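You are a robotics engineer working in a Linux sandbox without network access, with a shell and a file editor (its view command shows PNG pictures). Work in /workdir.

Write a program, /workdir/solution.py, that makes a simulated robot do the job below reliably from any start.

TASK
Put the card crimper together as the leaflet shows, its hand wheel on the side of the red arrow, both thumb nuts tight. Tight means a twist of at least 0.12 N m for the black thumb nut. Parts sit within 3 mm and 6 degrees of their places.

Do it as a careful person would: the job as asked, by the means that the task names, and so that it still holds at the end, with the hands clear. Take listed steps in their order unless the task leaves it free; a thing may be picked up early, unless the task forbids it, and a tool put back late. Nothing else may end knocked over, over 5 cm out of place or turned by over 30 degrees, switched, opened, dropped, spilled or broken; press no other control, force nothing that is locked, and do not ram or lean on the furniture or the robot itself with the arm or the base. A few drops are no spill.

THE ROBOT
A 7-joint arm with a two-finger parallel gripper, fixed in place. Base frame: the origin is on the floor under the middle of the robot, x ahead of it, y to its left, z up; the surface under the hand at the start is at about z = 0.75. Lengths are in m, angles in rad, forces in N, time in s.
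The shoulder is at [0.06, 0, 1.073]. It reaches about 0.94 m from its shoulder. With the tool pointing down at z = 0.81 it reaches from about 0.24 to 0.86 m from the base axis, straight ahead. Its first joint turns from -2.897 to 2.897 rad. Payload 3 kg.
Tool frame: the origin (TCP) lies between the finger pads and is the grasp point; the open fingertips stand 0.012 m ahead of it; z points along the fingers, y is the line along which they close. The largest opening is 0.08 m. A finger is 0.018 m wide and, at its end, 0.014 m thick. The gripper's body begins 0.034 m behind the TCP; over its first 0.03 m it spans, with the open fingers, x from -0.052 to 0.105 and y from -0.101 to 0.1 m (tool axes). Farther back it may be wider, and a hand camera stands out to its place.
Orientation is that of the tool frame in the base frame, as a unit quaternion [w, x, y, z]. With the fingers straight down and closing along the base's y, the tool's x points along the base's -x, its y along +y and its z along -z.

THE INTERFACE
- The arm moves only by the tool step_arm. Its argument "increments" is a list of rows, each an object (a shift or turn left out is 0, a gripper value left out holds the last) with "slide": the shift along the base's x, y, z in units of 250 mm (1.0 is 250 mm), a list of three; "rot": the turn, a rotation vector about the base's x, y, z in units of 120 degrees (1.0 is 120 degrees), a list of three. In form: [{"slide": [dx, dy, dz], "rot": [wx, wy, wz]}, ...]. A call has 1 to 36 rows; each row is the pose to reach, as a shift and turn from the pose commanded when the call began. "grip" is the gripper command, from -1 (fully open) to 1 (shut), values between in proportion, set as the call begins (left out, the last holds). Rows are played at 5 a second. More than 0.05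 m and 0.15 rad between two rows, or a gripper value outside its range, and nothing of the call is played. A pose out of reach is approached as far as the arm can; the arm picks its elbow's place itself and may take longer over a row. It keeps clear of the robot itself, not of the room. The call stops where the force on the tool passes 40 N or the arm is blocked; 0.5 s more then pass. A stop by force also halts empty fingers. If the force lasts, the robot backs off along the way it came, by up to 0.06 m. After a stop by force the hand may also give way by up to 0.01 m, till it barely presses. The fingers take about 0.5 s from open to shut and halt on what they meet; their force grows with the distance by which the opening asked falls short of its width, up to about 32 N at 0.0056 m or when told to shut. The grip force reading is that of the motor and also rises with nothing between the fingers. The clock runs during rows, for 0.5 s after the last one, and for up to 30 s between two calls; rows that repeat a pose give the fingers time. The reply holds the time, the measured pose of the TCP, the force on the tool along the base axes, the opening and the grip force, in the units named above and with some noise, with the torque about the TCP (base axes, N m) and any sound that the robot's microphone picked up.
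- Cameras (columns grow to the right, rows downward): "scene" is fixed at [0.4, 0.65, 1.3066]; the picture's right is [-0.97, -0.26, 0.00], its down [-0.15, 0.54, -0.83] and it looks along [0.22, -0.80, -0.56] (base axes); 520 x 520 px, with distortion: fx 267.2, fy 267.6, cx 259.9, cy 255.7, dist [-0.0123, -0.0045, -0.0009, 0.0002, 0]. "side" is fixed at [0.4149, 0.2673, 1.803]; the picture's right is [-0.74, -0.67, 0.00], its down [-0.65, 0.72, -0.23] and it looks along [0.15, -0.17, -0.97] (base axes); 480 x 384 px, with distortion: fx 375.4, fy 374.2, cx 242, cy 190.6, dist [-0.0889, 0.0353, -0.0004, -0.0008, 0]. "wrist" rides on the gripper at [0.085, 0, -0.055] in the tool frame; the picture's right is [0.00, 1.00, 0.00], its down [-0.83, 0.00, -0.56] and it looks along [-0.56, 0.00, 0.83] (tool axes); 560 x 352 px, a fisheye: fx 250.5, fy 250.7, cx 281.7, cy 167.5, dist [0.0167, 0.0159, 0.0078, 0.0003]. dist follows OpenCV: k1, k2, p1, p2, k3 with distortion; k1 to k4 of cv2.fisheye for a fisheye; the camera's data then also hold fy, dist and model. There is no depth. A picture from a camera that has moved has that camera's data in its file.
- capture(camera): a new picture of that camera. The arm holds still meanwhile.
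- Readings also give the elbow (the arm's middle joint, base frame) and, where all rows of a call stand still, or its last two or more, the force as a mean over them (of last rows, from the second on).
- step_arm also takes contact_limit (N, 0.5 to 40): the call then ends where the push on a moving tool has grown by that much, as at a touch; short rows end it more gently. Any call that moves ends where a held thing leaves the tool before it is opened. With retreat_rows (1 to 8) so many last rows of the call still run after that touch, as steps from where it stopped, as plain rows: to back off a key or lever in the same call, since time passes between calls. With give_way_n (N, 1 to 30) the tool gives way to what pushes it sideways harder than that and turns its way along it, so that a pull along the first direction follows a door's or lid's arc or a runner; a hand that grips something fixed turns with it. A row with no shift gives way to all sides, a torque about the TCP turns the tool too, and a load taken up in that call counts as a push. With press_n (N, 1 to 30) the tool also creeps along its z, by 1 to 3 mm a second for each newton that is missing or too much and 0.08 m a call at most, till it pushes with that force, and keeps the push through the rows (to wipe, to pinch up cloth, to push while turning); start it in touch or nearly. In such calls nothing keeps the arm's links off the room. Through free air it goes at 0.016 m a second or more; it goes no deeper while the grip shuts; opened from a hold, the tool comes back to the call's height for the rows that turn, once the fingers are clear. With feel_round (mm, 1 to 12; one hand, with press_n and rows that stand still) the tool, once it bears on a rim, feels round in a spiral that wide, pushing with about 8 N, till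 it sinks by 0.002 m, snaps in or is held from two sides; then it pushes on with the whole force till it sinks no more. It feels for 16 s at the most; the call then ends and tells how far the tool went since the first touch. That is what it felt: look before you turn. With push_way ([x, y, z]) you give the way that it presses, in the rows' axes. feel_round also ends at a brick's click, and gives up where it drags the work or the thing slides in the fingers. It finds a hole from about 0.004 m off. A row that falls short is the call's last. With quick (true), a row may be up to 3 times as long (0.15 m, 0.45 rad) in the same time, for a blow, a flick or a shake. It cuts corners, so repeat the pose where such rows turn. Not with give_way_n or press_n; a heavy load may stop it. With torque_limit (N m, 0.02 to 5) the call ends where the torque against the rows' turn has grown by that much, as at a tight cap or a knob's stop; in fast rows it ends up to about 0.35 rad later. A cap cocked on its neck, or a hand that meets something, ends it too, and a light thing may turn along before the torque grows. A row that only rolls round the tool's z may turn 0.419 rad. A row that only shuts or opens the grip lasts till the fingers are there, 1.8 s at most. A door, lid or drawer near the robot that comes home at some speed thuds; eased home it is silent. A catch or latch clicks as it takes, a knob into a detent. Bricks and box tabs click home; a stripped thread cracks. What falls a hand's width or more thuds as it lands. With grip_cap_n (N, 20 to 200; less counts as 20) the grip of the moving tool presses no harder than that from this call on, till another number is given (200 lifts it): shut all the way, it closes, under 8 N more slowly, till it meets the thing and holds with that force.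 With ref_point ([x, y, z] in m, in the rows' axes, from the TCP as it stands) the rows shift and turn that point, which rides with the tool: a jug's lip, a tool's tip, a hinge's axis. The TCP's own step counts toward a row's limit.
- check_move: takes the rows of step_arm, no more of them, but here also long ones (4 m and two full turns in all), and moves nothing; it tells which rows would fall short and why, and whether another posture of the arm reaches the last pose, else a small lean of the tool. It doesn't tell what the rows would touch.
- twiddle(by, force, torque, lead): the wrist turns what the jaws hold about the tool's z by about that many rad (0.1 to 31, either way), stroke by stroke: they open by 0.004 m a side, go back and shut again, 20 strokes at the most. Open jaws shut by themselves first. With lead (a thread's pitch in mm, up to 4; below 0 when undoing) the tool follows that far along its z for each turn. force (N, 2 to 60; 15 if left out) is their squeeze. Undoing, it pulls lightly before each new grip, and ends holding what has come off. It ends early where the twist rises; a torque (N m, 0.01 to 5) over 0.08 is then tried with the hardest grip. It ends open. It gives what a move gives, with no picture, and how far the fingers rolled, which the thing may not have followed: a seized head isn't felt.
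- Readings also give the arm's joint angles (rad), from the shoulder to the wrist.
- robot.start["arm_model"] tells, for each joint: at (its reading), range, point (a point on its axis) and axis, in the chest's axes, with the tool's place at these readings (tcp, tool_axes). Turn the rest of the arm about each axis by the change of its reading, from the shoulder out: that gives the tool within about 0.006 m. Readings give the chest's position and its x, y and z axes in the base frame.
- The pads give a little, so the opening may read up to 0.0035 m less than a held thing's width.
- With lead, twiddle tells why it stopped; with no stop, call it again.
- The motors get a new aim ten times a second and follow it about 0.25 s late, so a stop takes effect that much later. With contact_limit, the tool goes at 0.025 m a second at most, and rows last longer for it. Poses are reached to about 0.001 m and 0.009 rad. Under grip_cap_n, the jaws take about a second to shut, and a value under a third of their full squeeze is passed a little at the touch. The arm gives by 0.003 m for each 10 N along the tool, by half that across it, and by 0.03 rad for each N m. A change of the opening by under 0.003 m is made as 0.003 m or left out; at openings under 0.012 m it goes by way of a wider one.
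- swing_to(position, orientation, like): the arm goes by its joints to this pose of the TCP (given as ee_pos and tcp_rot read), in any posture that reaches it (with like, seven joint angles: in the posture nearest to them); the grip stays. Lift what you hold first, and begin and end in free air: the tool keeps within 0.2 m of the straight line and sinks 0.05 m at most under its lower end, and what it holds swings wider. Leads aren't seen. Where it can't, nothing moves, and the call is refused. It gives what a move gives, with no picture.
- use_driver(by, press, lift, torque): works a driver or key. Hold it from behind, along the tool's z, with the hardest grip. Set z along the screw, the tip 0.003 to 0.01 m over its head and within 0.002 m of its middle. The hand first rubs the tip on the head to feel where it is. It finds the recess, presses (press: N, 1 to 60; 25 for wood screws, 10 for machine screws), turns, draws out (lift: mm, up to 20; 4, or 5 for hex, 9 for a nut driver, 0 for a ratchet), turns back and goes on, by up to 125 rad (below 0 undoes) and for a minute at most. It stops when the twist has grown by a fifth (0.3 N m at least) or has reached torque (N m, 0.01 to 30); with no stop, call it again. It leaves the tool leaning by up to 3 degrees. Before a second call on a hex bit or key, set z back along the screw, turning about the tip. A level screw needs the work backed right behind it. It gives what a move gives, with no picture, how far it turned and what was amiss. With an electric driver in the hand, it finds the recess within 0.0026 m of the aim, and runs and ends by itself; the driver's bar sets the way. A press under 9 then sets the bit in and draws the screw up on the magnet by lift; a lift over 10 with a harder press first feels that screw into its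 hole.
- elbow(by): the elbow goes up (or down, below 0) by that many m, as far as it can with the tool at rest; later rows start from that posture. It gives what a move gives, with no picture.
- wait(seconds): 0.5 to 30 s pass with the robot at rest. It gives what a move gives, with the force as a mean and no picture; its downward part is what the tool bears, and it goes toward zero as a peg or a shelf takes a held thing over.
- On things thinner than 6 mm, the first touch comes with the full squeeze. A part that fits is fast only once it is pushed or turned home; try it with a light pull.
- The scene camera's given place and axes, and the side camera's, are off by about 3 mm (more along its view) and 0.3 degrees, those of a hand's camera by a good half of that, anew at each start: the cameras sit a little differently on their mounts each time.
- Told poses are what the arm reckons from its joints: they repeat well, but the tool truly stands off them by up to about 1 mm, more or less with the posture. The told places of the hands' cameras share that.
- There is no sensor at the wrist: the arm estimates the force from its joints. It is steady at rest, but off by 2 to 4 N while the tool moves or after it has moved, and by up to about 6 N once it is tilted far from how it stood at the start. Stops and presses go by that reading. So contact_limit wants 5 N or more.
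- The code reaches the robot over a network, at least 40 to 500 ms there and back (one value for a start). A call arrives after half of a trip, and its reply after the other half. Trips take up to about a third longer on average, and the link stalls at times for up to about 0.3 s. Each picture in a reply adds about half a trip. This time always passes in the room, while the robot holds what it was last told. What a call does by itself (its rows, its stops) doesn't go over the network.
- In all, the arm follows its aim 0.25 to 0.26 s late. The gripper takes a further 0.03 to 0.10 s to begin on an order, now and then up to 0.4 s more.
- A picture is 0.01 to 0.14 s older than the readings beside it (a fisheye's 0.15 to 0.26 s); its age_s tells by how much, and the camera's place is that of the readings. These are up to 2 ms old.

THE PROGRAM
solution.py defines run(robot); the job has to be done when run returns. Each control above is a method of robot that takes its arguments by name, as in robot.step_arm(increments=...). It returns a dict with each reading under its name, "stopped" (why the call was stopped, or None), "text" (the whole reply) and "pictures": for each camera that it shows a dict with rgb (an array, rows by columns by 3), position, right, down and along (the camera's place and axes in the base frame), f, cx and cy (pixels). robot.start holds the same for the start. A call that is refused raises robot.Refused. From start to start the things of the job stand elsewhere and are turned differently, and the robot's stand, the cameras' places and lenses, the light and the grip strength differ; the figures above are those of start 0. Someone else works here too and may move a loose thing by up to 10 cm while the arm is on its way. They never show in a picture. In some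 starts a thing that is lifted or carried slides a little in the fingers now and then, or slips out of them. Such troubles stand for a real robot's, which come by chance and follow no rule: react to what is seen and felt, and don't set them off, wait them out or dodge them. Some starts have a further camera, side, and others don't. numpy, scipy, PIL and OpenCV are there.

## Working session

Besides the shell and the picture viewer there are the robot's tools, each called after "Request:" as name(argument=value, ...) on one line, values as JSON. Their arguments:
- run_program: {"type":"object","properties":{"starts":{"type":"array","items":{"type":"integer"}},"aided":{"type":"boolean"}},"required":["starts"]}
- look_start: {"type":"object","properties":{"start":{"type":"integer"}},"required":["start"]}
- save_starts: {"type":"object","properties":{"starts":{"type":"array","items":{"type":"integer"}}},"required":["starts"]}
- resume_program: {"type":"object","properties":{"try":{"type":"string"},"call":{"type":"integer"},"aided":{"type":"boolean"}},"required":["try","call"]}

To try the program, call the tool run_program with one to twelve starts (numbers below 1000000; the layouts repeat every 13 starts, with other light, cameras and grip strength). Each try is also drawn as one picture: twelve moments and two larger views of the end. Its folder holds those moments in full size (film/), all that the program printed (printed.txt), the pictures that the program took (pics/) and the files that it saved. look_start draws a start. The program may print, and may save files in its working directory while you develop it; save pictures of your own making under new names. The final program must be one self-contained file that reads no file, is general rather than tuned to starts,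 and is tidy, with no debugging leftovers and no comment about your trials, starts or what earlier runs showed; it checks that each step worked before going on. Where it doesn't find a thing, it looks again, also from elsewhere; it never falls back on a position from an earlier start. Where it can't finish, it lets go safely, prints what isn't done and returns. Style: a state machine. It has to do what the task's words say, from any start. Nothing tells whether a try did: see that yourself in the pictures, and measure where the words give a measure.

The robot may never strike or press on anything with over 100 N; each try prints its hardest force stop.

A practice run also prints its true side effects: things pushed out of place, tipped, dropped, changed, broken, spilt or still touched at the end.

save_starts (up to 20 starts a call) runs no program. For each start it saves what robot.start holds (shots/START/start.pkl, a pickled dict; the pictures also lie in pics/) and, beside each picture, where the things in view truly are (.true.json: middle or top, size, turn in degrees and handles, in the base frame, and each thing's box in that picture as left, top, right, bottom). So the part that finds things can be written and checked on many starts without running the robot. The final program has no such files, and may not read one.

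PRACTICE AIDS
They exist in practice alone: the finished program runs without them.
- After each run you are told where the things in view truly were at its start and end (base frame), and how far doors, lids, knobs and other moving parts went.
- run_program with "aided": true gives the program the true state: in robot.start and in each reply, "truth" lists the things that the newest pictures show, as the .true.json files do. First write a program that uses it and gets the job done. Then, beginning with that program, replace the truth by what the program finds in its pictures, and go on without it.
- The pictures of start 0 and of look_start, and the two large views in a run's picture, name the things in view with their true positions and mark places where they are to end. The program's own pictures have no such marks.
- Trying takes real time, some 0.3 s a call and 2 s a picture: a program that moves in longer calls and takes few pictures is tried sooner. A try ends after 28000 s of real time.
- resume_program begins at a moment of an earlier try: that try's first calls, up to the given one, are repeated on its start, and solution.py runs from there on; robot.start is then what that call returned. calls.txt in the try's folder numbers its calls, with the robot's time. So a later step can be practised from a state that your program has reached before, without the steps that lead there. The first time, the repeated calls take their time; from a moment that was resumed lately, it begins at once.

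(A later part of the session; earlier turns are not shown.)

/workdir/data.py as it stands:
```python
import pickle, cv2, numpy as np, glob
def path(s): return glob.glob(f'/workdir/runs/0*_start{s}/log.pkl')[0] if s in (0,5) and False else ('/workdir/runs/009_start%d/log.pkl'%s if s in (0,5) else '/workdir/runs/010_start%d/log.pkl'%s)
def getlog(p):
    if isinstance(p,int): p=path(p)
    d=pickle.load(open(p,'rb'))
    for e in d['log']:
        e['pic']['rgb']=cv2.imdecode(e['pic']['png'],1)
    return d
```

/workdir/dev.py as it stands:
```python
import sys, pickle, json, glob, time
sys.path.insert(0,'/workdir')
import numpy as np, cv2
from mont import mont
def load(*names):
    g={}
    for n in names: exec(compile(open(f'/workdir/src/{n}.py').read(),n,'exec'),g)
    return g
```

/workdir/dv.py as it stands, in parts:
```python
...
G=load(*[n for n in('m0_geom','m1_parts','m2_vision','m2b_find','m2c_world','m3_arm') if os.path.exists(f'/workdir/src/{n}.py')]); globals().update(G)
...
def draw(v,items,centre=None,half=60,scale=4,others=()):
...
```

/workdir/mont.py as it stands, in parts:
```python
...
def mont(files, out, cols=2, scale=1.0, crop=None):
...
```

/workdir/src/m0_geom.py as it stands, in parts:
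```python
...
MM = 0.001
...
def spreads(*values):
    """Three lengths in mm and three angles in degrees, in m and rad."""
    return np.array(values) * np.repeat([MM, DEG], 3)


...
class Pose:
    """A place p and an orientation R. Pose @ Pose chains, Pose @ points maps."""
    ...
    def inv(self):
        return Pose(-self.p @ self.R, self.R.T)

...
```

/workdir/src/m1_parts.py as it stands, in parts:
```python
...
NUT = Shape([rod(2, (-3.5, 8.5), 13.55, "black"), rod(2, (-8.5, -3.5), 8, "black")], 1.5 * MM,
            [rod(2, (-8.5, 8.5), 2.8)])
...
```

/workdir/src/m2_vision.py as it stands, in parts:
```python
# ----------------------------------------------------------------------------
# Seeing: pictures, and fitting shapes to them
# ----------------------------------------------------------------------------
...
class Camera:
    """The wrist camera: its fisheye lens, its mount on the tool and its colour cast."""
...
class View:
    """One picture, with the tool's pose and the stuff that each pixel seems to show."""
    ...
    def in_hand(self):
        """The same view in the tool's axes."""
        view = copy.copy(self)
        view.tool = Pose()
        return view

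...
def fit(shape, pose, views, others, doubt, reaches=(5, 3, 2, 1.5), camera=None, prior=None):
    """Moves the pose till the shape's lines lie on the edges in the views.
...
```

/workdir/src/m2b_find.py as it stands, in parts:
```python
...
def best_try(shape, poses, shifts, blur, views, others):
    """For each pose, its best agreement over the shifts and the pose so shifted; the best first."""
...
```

Request:
run_program(starts=[6], aided=true)

```text
start 6: the program ran to its end; ended at 544 s after 210 calls; force stops 0; side effects: none; picture: runs/012_start6/film.png
truly, at the start (base frame, m): crimper frame middle [0.57, 0.005, 0.82], turned -15.0 degrees; hand wheel roller middle [0.725, 0.233, 0.785], turned -96.0 degrees; plain roller middle [0.642, 0.252, 0.785], turned -96.0 degrees; brass pressure block middle [0.701, -0.151, 0.765], turned 1.0 degrees; brass pressure block middle [0.645, -0.309, 0.773], turned 18.0 degrees; crimper bridge middle [0.712, -0.312, 0.771], turned -111.0 degrees; black thumb nut middle [0.662, -0.203, 0.766], turned -111.0 degrees; black thumb nut middle [0.574, -0.312, 0.76], turned 139.0 degrees
truly, at the end (base frame, m): crimper frame middle [0.57, 0.006, 0.82], turned -15.0 degrees; hand wheel roller middle [0.58, 0.003, 0.794], turned -16.0 degrees; plain roller middle [0.571, 0.005, 0.83], turned -15.0 degrees; brass pressure block middle [0.503, 0.025, 0.851], turned -16.0 degrees; brass pressure block middle [0.638, -0.013, 0.851], turned -17.0 degrees; crimper bridge middle [0.571, 0.006, 0.871], turned -15.0 degrees; black thumb nut middle [0.643, 0.005, 0.885], turned 5.0 degrees; black thumb nut middle [0.574, -0.312, 0.76], turned 139.0 degrees; roller cradle middle [0.683, 0.238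, 0.769], turned -96.0 degrees
57, 2.091, 0.044, 0.724, 1.658]
elbow: [0.2419, 0.018, 1.3439]
chest position: [-0.0, 0.0, 1.0732]
chest axes: [[1.0, 0.0, 0.0], [0.0, 1.0, 0.0], [0.0, 0.0, 1.0]]
fingers rolled: 18.675
strokes: 7
   twiddled [   0.09    -0.573   -8.029   -1.141   70.875 2974.255] [-3.5 -2.5 -0.1]
4]
tcp_rot: [0.008, 0.929, 0.369, -0.01]
wrist_force: [-3.5, -0.8, 0.8]
mean force: [-3.37, -1.13, 0.98]
ft_torque: [0.04, -0.32, 0.06]
finger_gap: 0.0395
gripper_force: 0.1
joint angles: [0.82, 0.504, -0.84, 2.063, 0.492, 0.803, 2.073]
elbow: [0.242, 0.1049, 1.323]
chest position: [-0.0, 0.0, 1.0732]
chest axes: [[1.0, 0.0, 0.0], [0.0, 1.0, 0.0], [0.0, 0.0, 1.0]]
fingers rolled: 16.406
strokes: 6
   twiddled [   -0.51     -0.673    -5.529    -6.054   -69.728 -2594.512] [-3.5 -0.8  0.8]
   [199 twiddle] the twist at the wrist rose to the torque asked for [] {'wrist_force': [-2.1, -1.7, 0.5], 'mean force': [-2.08, -1.7, 0.41], 'ft_torque': [0.29, -0.21, 0.08], 'finger_gap': 0.0395, 'fingers rolled': 5.655, 'strokes': 4}
.7, 0.5]
mean force: [-2.08, -1.7, 0.41]
ft_torque: [0.29, -0.21, 0.08]
finger_gap: 0.0395
gripper_force: 0.1
joint angles: [0.468, 0.382, -0.466, 2.082, 0.218, 0.737, 0.911]
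elbow: [0.2431, 0.0511, 1.3389]
chest position: [-0.0, 0.0, 1.0732]
chest axes: [[1.0, 0.0, 0.0], [0.0, 1.0, 0.0], [0.0, 0.0, 1.0]]
fingers rolled: 5.655
strokes: 4
stopped: the twist at the wrist rose to the torque asked for
   twiddled [  -0.31    -0.573   -5.129    1.779   47.496 2344.685] [-2.1 -1.7  0.5]
   [201 twiddle] the twist at the wrist rose to the torque asked for [] {'wrist_force': [-3.3, 0.2, 0.7], 'mean force': [-3.32, 0.24, 0.62], 'ft_torque': [-0.01, -0.4, 0.05], 'finger_gap': 0.0395, 'fingers rolled': 0.035, 'strokes': 2}
0.2, 0.7]
mean force: [-3.32, 0.24, 0.62]
ft_torque: [-0.01, -0.4, 0.05]
finger_gap: 0.0395
gripper_force: 0.1
joint angles: [0.471, 0.382, -0.468, 2.087, 0.227, 0.731, 0.96]
elbow: [0.2431, 0.0511, 1.3389]
chest position: [-0.0, 0.0, 1.0732]
chest axes: [[1.0, 0.0, 0.0], [0.0, 1.0, 0.0], [0.0, 0.0, 1.0]]
fingers rolled: 0.035
strokes: 2
stopped: the twist at the wrist rose to the torque asked for
   twiddled [  -0.01    -1.173   -5.029   -7.221   44.544 2402.1  ] [-3.3  0.2  0.7]
RELEASE [call 202, t 533, cpu 47] 
   seated 0.81 [ 0.017  1.344  1.118  0.206 -7.759  0.266]
EXAMINE [call 205, t 536, cpu 47] 
   examine thumb nut 0.14 [0.255 0.081 0.751] [-0.999  0.003 -0.034]
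examine: the thumb nut is not where it was seen
RECOVER [call 210, t 544, cpu 48]
```

```bash
cd /workdir; grep -vE '^(tcp_rot|wrist_force|mean|ft_t|finger|gripper|joint|elbow|chest|strokes)' runs/012_start6/printed.txt | cut -c1-220 | head -150
```

```text
SWEEP [call 0, t 0, cpu 0] 
    frame 0.8 [0.568 0.005 0.752]
OVERVIEW [call 13, t 19, cpu 2] 
CALIBRATE [call 29, t 38, cpu 3] 
   arrow [np.float32(0.0), np.float32(1.6268497)] found 0.79561216 mount [-1.308 -0.295  1.299 -0.874 -1.176 -2.335]
    board 0.53 [ 0.675 -0.299  0.75 ]
    board 0.44 [0.684 0.238 0.75 ]
    bridge 0.23 [ 0.705 -0.306  0.768]
    bridge 0.23 [ 0.736 -0.328  0.761]
    bridge 0.84 [ 0.712 -0.313  0.77 ]
    hand wheel roller 0.76 [0.726 0.244 0.784]
    plain roller 0.81 [0.643 0.252 0.783]
    brass block 0.81 [ 0.645 -0.309  0.772]
    brass block 0.53 [ 0.701 -0.152  0.765]
    thumb nut 0.86 [ 0.662 -0.204  0.765]
    thumb nut 0.38 [0.25  0.015 0.763]
    thumb nut 0.38 [ 0.249 -0.06   0.764]
    thumb nut 0.37 [0.254 0.041 0.766]
    thumb nut 0.38 [0.254 0.094 0.758]
    thumb nut 0.36 [ 0.246 -0.013  0.762]
    thumb nut 0.37 [0.25  0.014 0.763]
   fittings [0.15 0.17 0.19 0.7 ]
   fittings [0.07 1.59 0.15 0.14]
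EXAMINE [call 37, t 54, cpu 25] 
   examine hand wheel roller 0.7 [0.727 0.243 0.784] [-0.054  0.006  0.999]
   plan 1.73 False [0.02  0.    0.003] [ 0.  0. -1.] 0.052000000000000005
PICK [call 43, t 88, cpu 29] [ 0.47  0.62 -0.17  1.56  0.05  1.03 -0.74]
   last look 0.7 [ -0.932  -0.142   0.504 -10.139   1.101   3.763]
   gap 0.0355 [ 0.1 -1.3  2.5]
   lifted 0.0355 [-3.  -2.3 -2.7]
ALIGN [call 50, t 102, cpu 29] [ 0.36  0.79 -0.04  1.57  0.03  0.79 -1.15]
   hold 0.56 [ -0.049   0.     -1.054  -0.    -17.5     0.   ] [ 0.149  0.327 -1.262  0.11  -8.065 -2.451]
   frame 0.88 [ 0.038 -0.246  0.265  0.144  1.973 -0.853]
   hold 0.55 [0.  0.  1.4 0.  0.  0. ] [-0.087  0.006 -0.295  0.028 -5.095  0.415]
   frame 0.87 [-0.036  0.03  -0.042  0.396  0.475 -0.11 ]
INSERT [call 57, t 114, cpu 30] [-0.12  0.26  0.12  2.3  -0.05  0.58 -2.83]
   miss [-0.031 -0.142 -0.016  5.286 -2.243  0.91 ]
   miss [ 0.169 -0.042  0.084  0.156  4.513  0.88 ]
   miss [ 0.069 -0.042 -0.016  0.156  4.513  0.88 ]
   lowered None 28.7 [-1.6 -0.1 -1.3]
   lowered stopped in row 22: the force on the tool changed by as much as was asked; the commanded pose now lies on the row's line, as far along as the tool got 1.0 [-1.1 -3.2 -2.4]
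RELEASE [call 62, t 130, cpu 30] 
   seated 0.86 [ -0.207   0.568   0.54   -5.124 -18.743  -4.227]
EXAMINE [call 65, t 135, cpu 31] 
   examine plain roller 0.77 [0.643 0.252 0.783] [-0.052  0.004  0.999]
   plan 0.75 False [0.    0.    0.003] [ 0.208  0.    -0.978] 0.052000000000000005
PICK [call 71, t 147, cpu 33] [ 0.34  0.45  0.06  1.89 -0.11  0.87 -0.64]
   last look 0.54 [ 0.176  0.553  0.422  3.594 -0.378  0.175]
   gap 0.0356 [-2.3  0.2  2.4]
   lifted 0.0356 [-1.8 -2.2 -4.4]
ALIGN [call 78, t 159, cpu 33] [ 0.12  0.62  0.27  1.96  0.08  0.49 -1.2 ]
   hold 0.52 [ 0.015  0.    -1.234  0.    15.    -0.   ] [-0.121  0.236 -1.176  0.208  6.398  0.732]
   frame 0.8 [ 0.206 -0.231  0.162  2.891 -1.501  2.045]
   hold 0.54 [-0.073  0.     0.066  0.    15.    -0.   ] [-0.048  0.004  0.016  0.056 -1.13   0.183]
   frame 0.75 [ 0.091  0.064 -0.013 -0.158  0.043  0.936]
INSERT [call 85, t 172, cpu 34] [-0.4   0.31  0.4   2.2  -0.08  0.87 -2.83]
   miss [-0.068  0.207 -0.299 -0.789 -4.249  0.045]
   miss [ 0.132  0.207  0.801 -1.14   8.051  0.21 ]
   miss [ 0.132  0.007 -0.499 -0.789 -4.249  0.045]
   lowered None -0.8 [-2.4 -1.7  1.6]
RELEASE [call 89, t 181, cpu 34] 
   seated 0.92 [  1.966  -0.458   0.753  -4.764 -17.483  -2.01 ]
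EXAMINE [call 92, t 187, cpu 34] 
   examine brass block 0.89 [ 0.645 -0.309  0.772] [-0.014  0.015  1.   ]
   plan 0.81 False [0.    0.    0.013] [ 0.  0. -1.] 0.039
PICK [call 98, t 200, cpu 36] [-0.38  0.65 -0.1   1.7   0.01  0.86 -0.7 ]
   last look 0.85 [-0.381  0.193 -0.099  8.664  5.502  1.005]
   gap 0.0229 [-3.4 -1.1  1.5]
   lifted 0.0229 [-1.1  0.5 -0.7]
ALIGN [call 105, t 215, cpu 37] [-0.7   0.7   0.22  1.77 -0.23  0.69 -2.21]
   hold 0.65 [-5.029  0.     3.315 -0.    67.5    0.   ] [ -0.838   0.099  -0.003 -14.93   13.064  -4.94 ]
   frame 0.69 [-0.539  0.346 -0.257  1.    -0.986 -0.584]
   hold 0.65 [-4.568  0.     3.057 -0.    65.    -0.   ] [  0.675  -0.041  -0.397  -1.868   1.564 -11.875]
   frame 0.66 [ 0.103 -0.06   0.172 -0.173 -0.033 -0.393]
INSERT [call 112, t 226, cpu 38] [-0.27  0.35  0.24  2.13 -0.12  0.65 -1.24]
   miss [ 0.268  0.593 -0.01   0.473 -4.461 -4.204]
   miss [-0.132 -0.307 -0.71   5.62   1.853  4.283]
   miss [ 0.068  0.093 -0.11  -7.099  2.374 -4.239]
   lowered stopped in row 15: the force on the tool changed by as much as was asked; the commanded pose now lies on the row's line, as far along as the tool got -1.2 [-3.4 -2.5  3.6]
RELEASE [call 116, t 233, cpu 38] 
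   seated 0.95 [ -0.055   0.815  -1.695  23.573  -2.829 -14.881]
EXAMINE [call 119, t 236, cpu 38] 
   examine brass block 0.63 [ 0.701 -0.151  0.765] [-0.012  0.009  1.   ]
   plan 0.95 False [0.    0.    0.013] [ 0.  0. -1.] 0.039
PICK [call 124, t 247, cpu 40] [-0.27  0.65  0.06  1.71 -0.12  0.86 -0.62]
   last look 0.75 [ 0.062 -0.177 -0.125 11.441  5.014 -4.137]
   gap 0.0229 [-1.8 -2.2  0.5]
   lifted 0.0229 [-3.4 -2.7  0. ]
ALIGN [call 131, t 260, cpu 40] [-0.49  0.72  0.28  1.76 -0.28  0.7  -1.65]
   hold 0.69 [-5.732  0.     4.047  0.    67.5   -0.   ] [ -0.887   0.102   0.592 -14.386  37.568  -1.842]
   frame 0.66 [ 0.443  0.112 -0.373 -1.722 -2.458 -1.95 ]
   hold 0.59 [ -3.394   0.      2.658  -0.    -50.      0.   ] [  0.552  -0.065  -0.277  -3.214 -30.855  -9.761]
   frame 0.66 [-0.082 -0.159  0.106 -2.02  -0.107  0.492]
INSERT [call 138, t 270, cpu 41] [-0.38  0.03  0.42  2.61  0.08  0.49 -1.32]
   miss [ 0.135  0.01  -1.118  0.995  2.353 -6.286]
   lowered stopped in row 15: the force on the tool changed by as much as was asked; the commanded pose now lies on the row's line, as far along as the tool got -0.7 [-4.1 -2.1  3.6]
RELEASE [call 140, t 275, cpu 41] 
   seated 0.94 [  0.148   0.584  -0.602  26.499 -14.457 -15.005]
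EXAMINE [call 143, t 279, cpu 41] 
   examine bridge 0.72 [ 0.712 -0.313  0.769] [-0.038  0.016  0.999]
   plan 0.5 False [0.    0.    0.006] [ 0.  0. -1.] 0.07200000000000001
PICK [call 148, t 289, cpu 43] [-0.57  0.71  0.14  1.47 -0.17  1.03 -0.62]
   last look 0.82 [-0.627  0.131  1.127  6.096  7.34  -0.572]
   gap 0.0559 [-2.4 -2.2  1.9]
   lifted 0.0559 [-3.4 -1.2 -3.7]
ALIGN [call 155, t 302, cpu 43] [-0.69  0.89  0.3   1.47 -0.32  0.8  -1.49]
   hold 0.63 [0. 0. 0. 0. 0. 0.] [ 0.034  0.61  -0.55   8.425 -1.218 -2.354]
   frame 0.73 [-0.199 -0.067  0.143  1.954  1.095  0.389]
   hold 0.68 [ 0.108  0.     1.403 -0.    17.5   -0.   ] [0.007 0.019 0.065 4.185 0.385 0.474]
   frame 0.74 [-0.107  0.098  0.165  2.07   0.77  -1.005]
INSERT [call 162, t 313, cpu 44] [-0.96  0.26  0.96  2.35 -0.34  0.68 -2.62]
   miss [-0.512  0.723 -0.527  2.792  1.667 -6.019]
   miss [ 0.288 -0.177 -0.327  1.09   3.934  3.888]
   miss [ 0.388  0.123  0.473 -3.962 -3.465 -4.02 ]
   lowered stopped in row 20: the force on the tool changed by as much as was asked; the commanded pose now lies on the row's line, as far along as the tool got -0.2 [-2.4 -2.5 -1.2]
RELEASE [call 166, t 321, cpu 44] 
   seated 0.93 [ 0.824  1.286 -0.97  -5.111 -0.84   1.027]
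EXAMINE [call 169, t 324, cpu 44] 
   examine thumb nut 0.76 [ 0.663 -0.203  0.766] [-0.021  0.002  1.   ]
   plan 0.34 False [0.    0.    0.009] [ 0.  0. -1.] 0.043
PICK [call 175, t 337, cpu 46] [-0.59  0.62  0.3   1.81 -0.32  0.82 -0.48]
   last look 0.69 [-0.637  0.062  0.144  2.242  6.015  0.164]
   gap 0.027 [-3.4 -3.4  3. ]
   lifted 0.027 [-1.6  0.3 -0.8]
ALIGN [call 182, t 352, cpu 46] [-0.97  0.8   0.68  1.85 -0.72  0.74 -2.51]
   hold 0.81 [ -1.558   0.      0.698   0.    -17.5     0.   ] [ -0.125   0.123  -0.426 -12.641 -18.615  -0.307]
   frame 0.81 [-0.03  -0.163 -0.61  -0.002  1.012  1.725]
   hold 0.75 [ -2.758   0.      2.065   0.    -15.     -0.   ] [-0.042  0.086  0.021 -2.517  0.131 -0.065]
   frame 0.8 [-0.064  0.072  0.057 -0.031  0.377 -0.708]
INSERT [call 189, t 362, cpu 47] [-0.61  0.38  0.64  2.08 -0.36  0.78 -1.04]
   miss [ 0.29  -0.273  0.271 -2.723  0.967  7.182]
   miss [-0.41   0.327  0.071 -4.293 -0.364 -1.6  ]
   miss [-0.41   0.127 -0.029 10.093  0.547 -1.547]
SCREW [call 192, t 366, cpu 47] 
   lowered None [ -0.01   -0.473 -10.529  -2.703   0.847  -1.608] [-2.9 -3.2  0.4]
]
   twiddled [   0.09    -0.573   -8.029   -1.141   70.875 2974.255] [-3.5 -2.5 -0.1]
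4]
   twiddled [   -0.51     -0.673    -5.529    -6.054   -69.728 -2594.512] [-3.5 -0.8  0.8]
   [199 twiddle] the twist at the wrist rose to the torque asked for [] {'wrist_force': [-2.1, -1.7, 0.5], 'mean force': [-2.08, -1.7, 0.41], 'ft_torque': [0.29, -0.21, 0.08], 'finger_gap': 0.0395, 'fingers rolled': 5.65
.7, 0.5]
stopped: the twist at the wrist rose to the torque asked for
   twiddled [  -0.31    -0.573   -5.129    1.779   47.496 2344.685] [-2.1 -1.7  0.5]
   [201 twiddle] the twist at the wrist rose to the torque asked for [] {'wrist_force': [-3.3, 0.2, 0.7], 'mean force': [-3.32, 0.24, 0.62], 'ft_torque': [-0.01, -0.4, 0.05], 'finger_gap': 0.0395, 'fingers rolled': 0.035
0.2, 0.7]
stopped: the twist at the wrist rose to the torque asked for
   twiddled [  -0.01    -1.173   -5.029   -7.221   44.544 2402.1  ] [-3.3  0.2  0.7]
RELEASE [call 202, t 533, cpu 47] 
   seated 0.81 [ 0.017  1.344  1.118  0.206 -7.759  0.266]
EXAMINE [call 205, t 536, cpu 47] 
```

View /workdir/runs/012_start6/film.png

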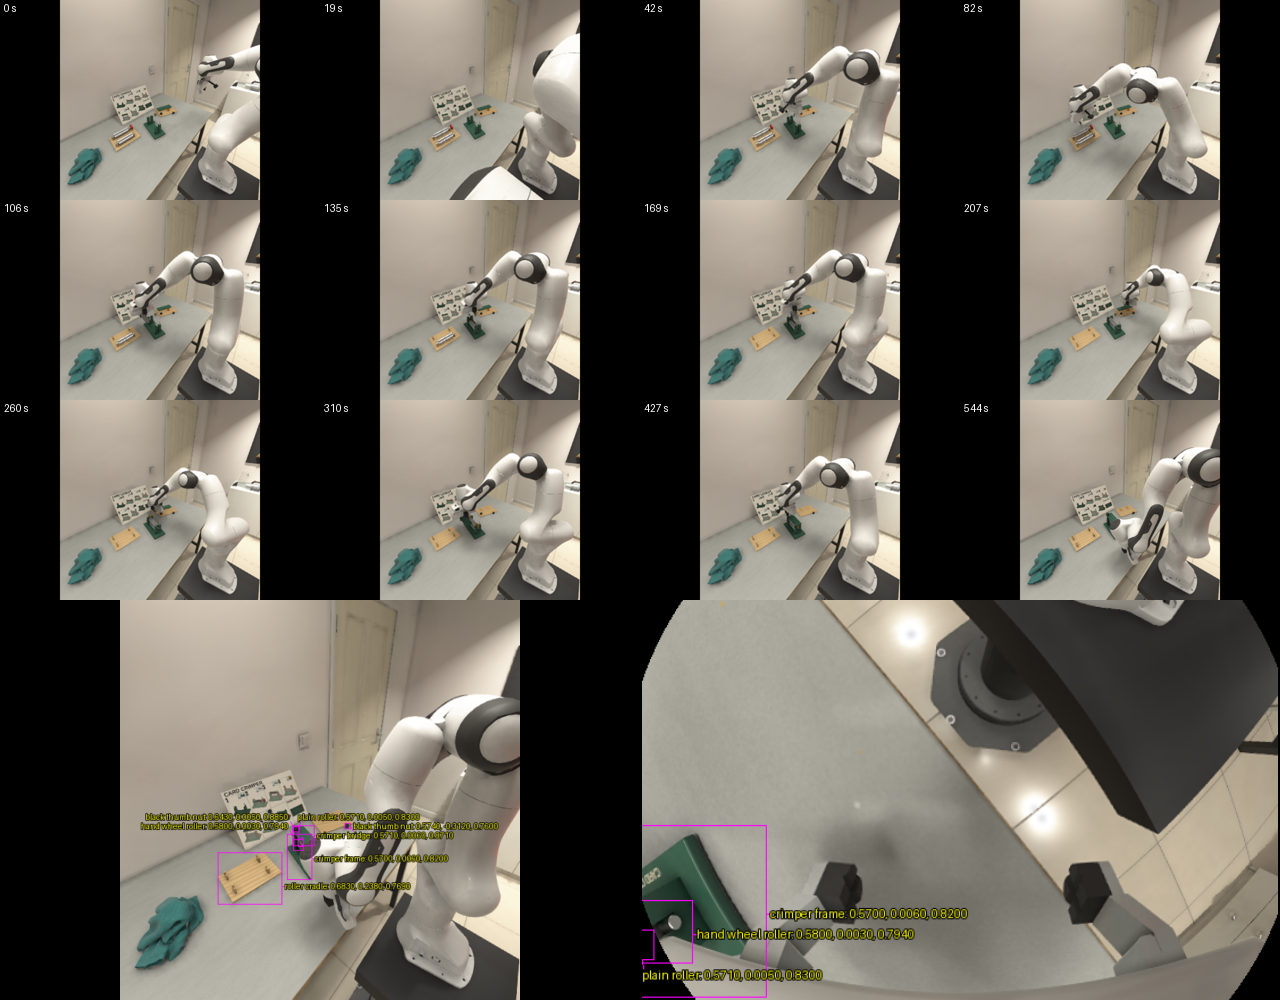

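```bash
cd /workdir; cat > lg.py <<'E'
from dv import *
def unpack(r):
    r=dict(r)
    if r.get('pictures'):
        p=dict(r['pictures']['wrist']); p['rgb']=cv2.imdecode(p['png'],1); r['pictures']={'wrist':p}
    return r
class Log:
    def __init__(s,name):
        s.d=pickle.load(open(glob.glob(f'/workdir/runs/{name}/log.pkl')[0],'rb'))
        s.cam=Camera(unpack(s.d['start'])['pictures']['wrist']); s.V={}; last=s.d['start']; s.R={}
        for n,(name,kw,r) in enumerate(s.d['calls'],1):
            if isinstance(r,str): continue
            if name=='capture':
                p=unpack(r)['pictures']['wrist']; v=View(s.cam,p,last['ee_pos'],last['finger_gap']); v.raw=p['rgb']; v.n=n; v.truth=r.get('truth'); s.V[n]=v
            elif 'ee_pos' in r: last=r; s.R[n]=r
        s.fits=s.d['fits']
        for f in s.fits[::-1]:
            n,p,R=f[5][0]
            if np.linalg.norm(p)>0.3: s.cam.mount=s.V[n].tool.inv@Pose(p,R); break
    def show(s,f,k=-1,half=(140,88),scale=2,centre=True):
        n,p,R=f[5][k]; v=s.V[n]
        if np.linalg.norm(p)<0.3: v=v.in_hand()
        im=draw(v,[(G[f[1]],Pose(f[2],f[3]))],f[2] if centre else None,half,scale)
        cv2.putText(im,'%d %s %.2f'%(n,f[1],f[4]),(5,15),0,0.5,(0,255,255),1)
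        return im
E
cat > t11.py <<'E'
from lg import *
L=Log('012_start6')
H=[f for f in L.fits if np.linalg.norm(f[5][0][1])<0.3]
ims=[L.show(f,-1,scale=1.5,centre=False) for f in (H[1],H[3],H[5],H[9])]
mont(ims,'v/a.png',2,1)
P=[f for f in L.fits if f[1]=='NUT'][-20:]
seat=[f for f in L.fits if f[1]=='NUT' and 202<f[0]<206][0]; S=Pose(seat[2],seat[3])
for n in (194,196,198,200,202):
    v=L.V[n]
    t=best_try(NUT,[S],np.outer(np.arange(-2,14,0.5),Z)*MM,0,[v],[])[0][1]
    p,f=fit(NUT,t,[v],[],spreads(.2,.2,3,1,1,1))
    print(n,(p.p-S.p)*1000,round(f,2),[t['centre'] for t in v.truth if 'nut' in t['name']],v.tool.p)
print(L.d['calls'][194][2]['text'])
E
python3 t11.py
```

```text
194 [ 0.045 -0.069  8.865] 0.78 [[0.642, 0.005, 0.895], [0.574, -0.312, 0.76]] [0.642 0.005 0.903]
196 [0.177 0.027 3.534] 0.76 [[0.642, 0.005, 0.889], [0.574, -0.312, 0.76]] [0.642 0.005 0.901]
198 [ 0.512 -0.376  0.734] 0.74 [[0.643, 0.005, 0.886], [0.574, -0.312, 0.76]] [0.643 0.005 0.898]
200 [0.036 0.031 0.053] 0.83 [[0.643, 0.005, 0.885], [0.574, -0.312, 0.76]] [0.643 0.005 0.898]
202 [0.091 0.094 0.027] 0.87 [[0.643, 0.005, 0.885], [0.574, -0.312, 0.76]] [0.642 0.006 0.898]
t: 427.1
ee_pos: [0.6423, 0.005, 0.9009]
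tcp_rot: [0.006, 0.742, 0.67, -0.011]
wrist_force: [-3.5, -2.5, -0.1]
mean force: [-3.2, -2.28, 0.0]
ft_torque: [0.16, -0.24, 0.12]
finger_gap: 0.0425
gripper_force: 0.0
joint angles: [0.168, 0.34, -0.157, 2.091, 0.044, 0.724, 1.658]
elbow: [0.2419, 0.018, 1.3439]
chest position: [-0.0, 0.0, 1.0732]
chest axes: [[1.0, 0.0, 0.0], [0.0, 1.0, 0.0], [0.0, 0.0, 1.0]]
fingers rolled: 18.675
strokes: 7
```

View /workdir/v/a.png

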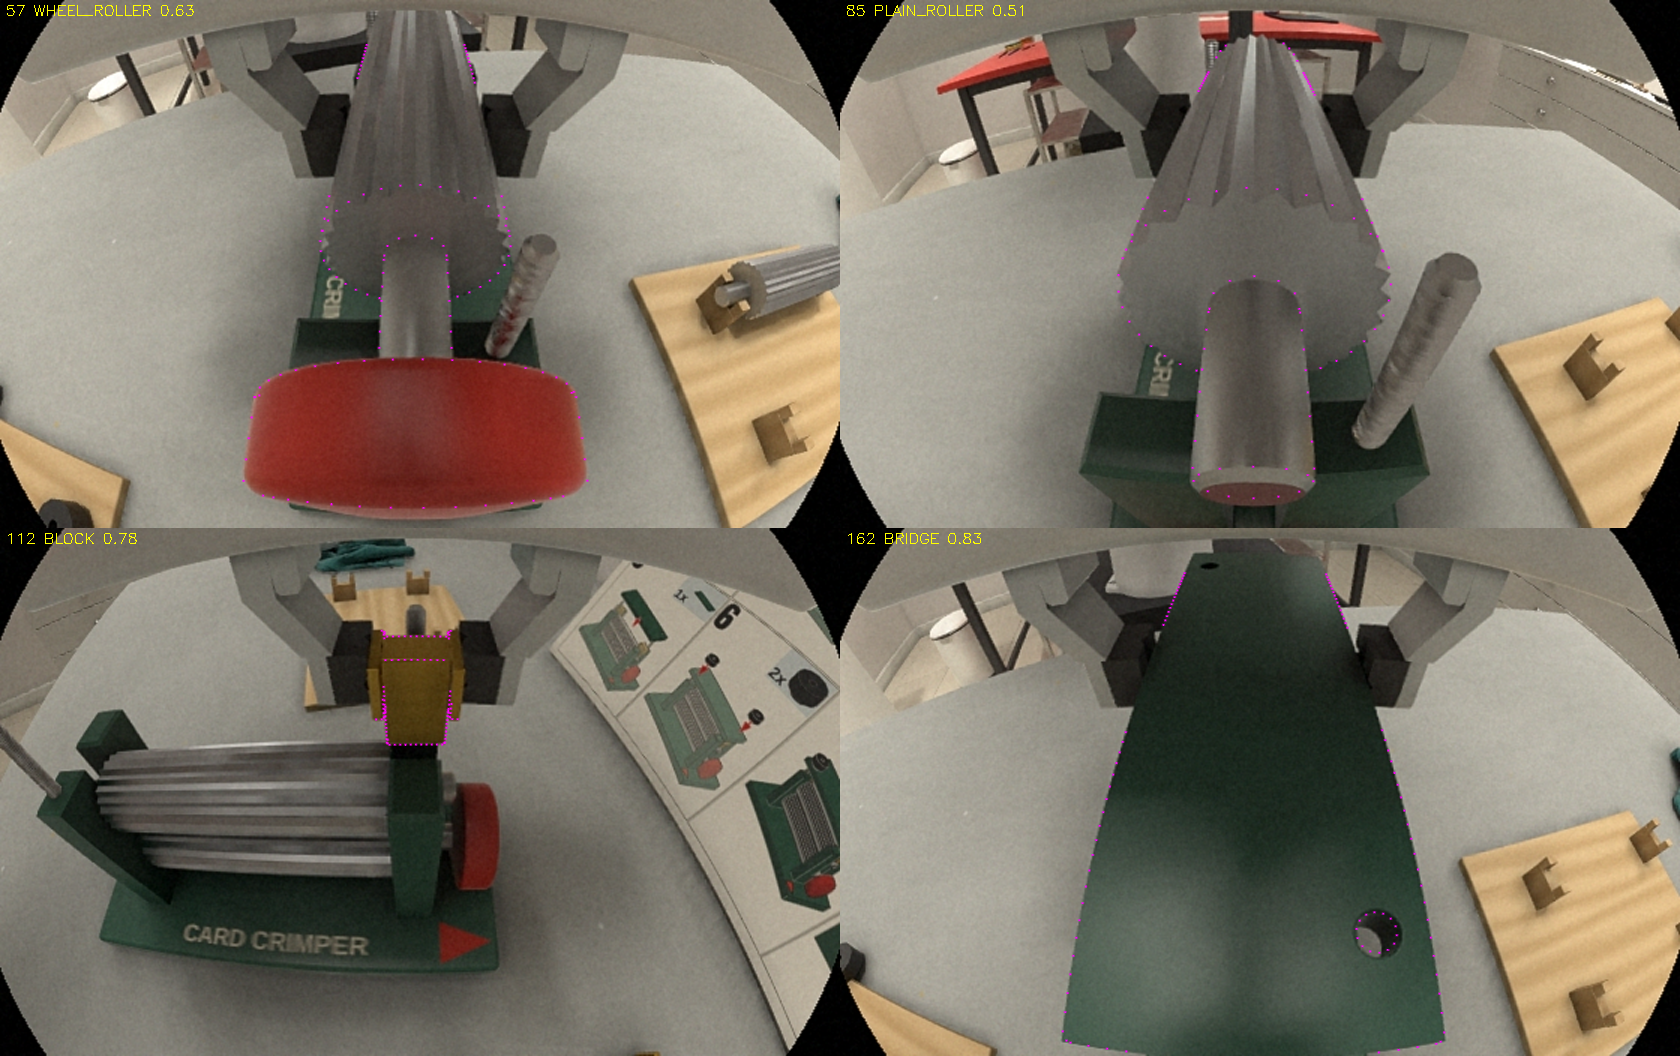

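```bash
cd /workdir; cat > solution.py <<'E'
def run(robot):
    for tq in (0.2,0.3,0.4,0.5,0.7,1.0):
        r=robot.twiddle(by=1.5,force=20,torque=tq,lead=1.0)
        print(tq,r['stopped'],r['fingers rolled'],r['strokes'],r['ft_torque'],[l for l in r['text'].splitlines() if l.split(':')[0] not in ('t','ee_pos','tcp_rot','wrist_force','mean force','ft_torque','finger_gap','gripper_force','joint angles','elbow','chest position','chest axes','fingers rolled','strokes','stopped')])
        t=robot.capture(camera='scene')['truth']
        print('   ',[(x['name'][-5:],x['centre'],x['yaw']) for x in t if 'frame' in x['name'] or 'nut' in x['name']])
E
```

```text
(no output)
```

Request:
resume_program(try="012_start6", call=202, aided=true)

```text
start 6: the program ran to its end; ended at 630 s after 12 calls; force stops 0; side effects: none; picture: runs/013_start6/film.png
truly, at the start (base frame, m): crimper frame middle [0.57, 0.005, 0.82], turned -15.0 degrees; hand wheel roller middle [0.725, 0.233, 0.785], turned -96.0 degrees; plain roller middle [0.642, 0.252, 0.785], turned -96.0 degrees; brass pressure block middle [0.701, -0.151, 0.765], turned 1.0 degrees; brass pressure block middle [0.645, -0.309, 0.773], turned 18.0 degrees; crimper bridge middle [0.712, -0.312, 0.771], turned -111.0 degrees; black thumb nut middle [0.662, -0.203, 0.766], turned -111.0 degrees; black thumb nut middle [0.574, -0.312, 0.76], turned 139.0 degrees
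truly, at the end (base frame, m): crimper frame middle [0.57, 0.005, 0.82], turned -16.0 degrees; hand wheel roller middle [0.581, 0.003, 0.794], turned -16.0 degrees; plain roller middle [0.571, 0.005, 0.83], turned -16.0 degrees; brass pressure block middle [0.503, 0.025, 0.851], turned -16.0 degrees; brass pressure block middle [0.638, -0.013, 0.851], turned -17.0 degrees; crimper bridge middle [0.571, 0.006, 0.871], turned -16.0 degrees; black thumb nut middle [0.643, 0.005, 0.885], turned 4.0 degrees; black thumb nut middle [0.574, -0.312, 0.76], turned 139.0 degrees; crimper leaflet middle [0.915, -0.039, 0.883], turned -92.0 degrees; roller cradle middle [0.683, 0.238, 0.769], turned -96.0 degrees; bridge board middle [0.674, -0.298, 0.758], turned -111.0 degrees
0.2 the twist at the wrist rose to the torque asked for 0.0 2 [-0.06, -0.19, 0.03] []
    [('frame', [0.57, 0.006, 0.82], -15.0), ('b nut', [0.643, 0.005, 0.885], 5.0), ('b nut', [0.574, -0.312, 0.76], 139.0)]
0.3 the twist at the wrist rose to the torque asked for 0.035 2 [0.24, -0.39, 0.08] []
    [('frame', [0.57, 0.006, 0.82], -15.0), ('b nut', [0.643, 0.005, 0.885], 4.0), ('b nut', [0.574, -0.312, 0.76], 139.0)]
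0.4 None 1.501 4 [0.23, -0.3, -0.13] []
    [('frame', [0.57, 0.006, 0.82], -16.0), ('b nut', [0.643, 0.005, 0.885], 4.0), ('b nut', [0.574, -0.312, 0.76], 139.0)]
0.5 None 1.501 2 [-0.09, -0.2, 0.26] []
    [('frame', [0.57, 0.005, 0.82], -16.0), ('b nut', [0.643, 0.005, 0.885], 4.0), ('b nut', [0.574, -0.312, 0.76], 139.0)]
0.7 None 1.501 2 [0.38, -0.18, -0.04] []
    [('frame', [0.57, 0.005, 0.82], -16.0), ('b nut', [0.643, 0.005, 0.885], 4.0), ('b nut', [0.574, -0.312, 0.76], 139.0)]
1.0 None 1.501 2 [0.09, -0.36, 0.04] []
    [('frame', [0.57, 0.005, 0.82], -16.0), ('b nut', [0.643, 0.005, 0.885], 4.0), ('b nut', [0.574, -0.312, 0.76], 139.0)]
```

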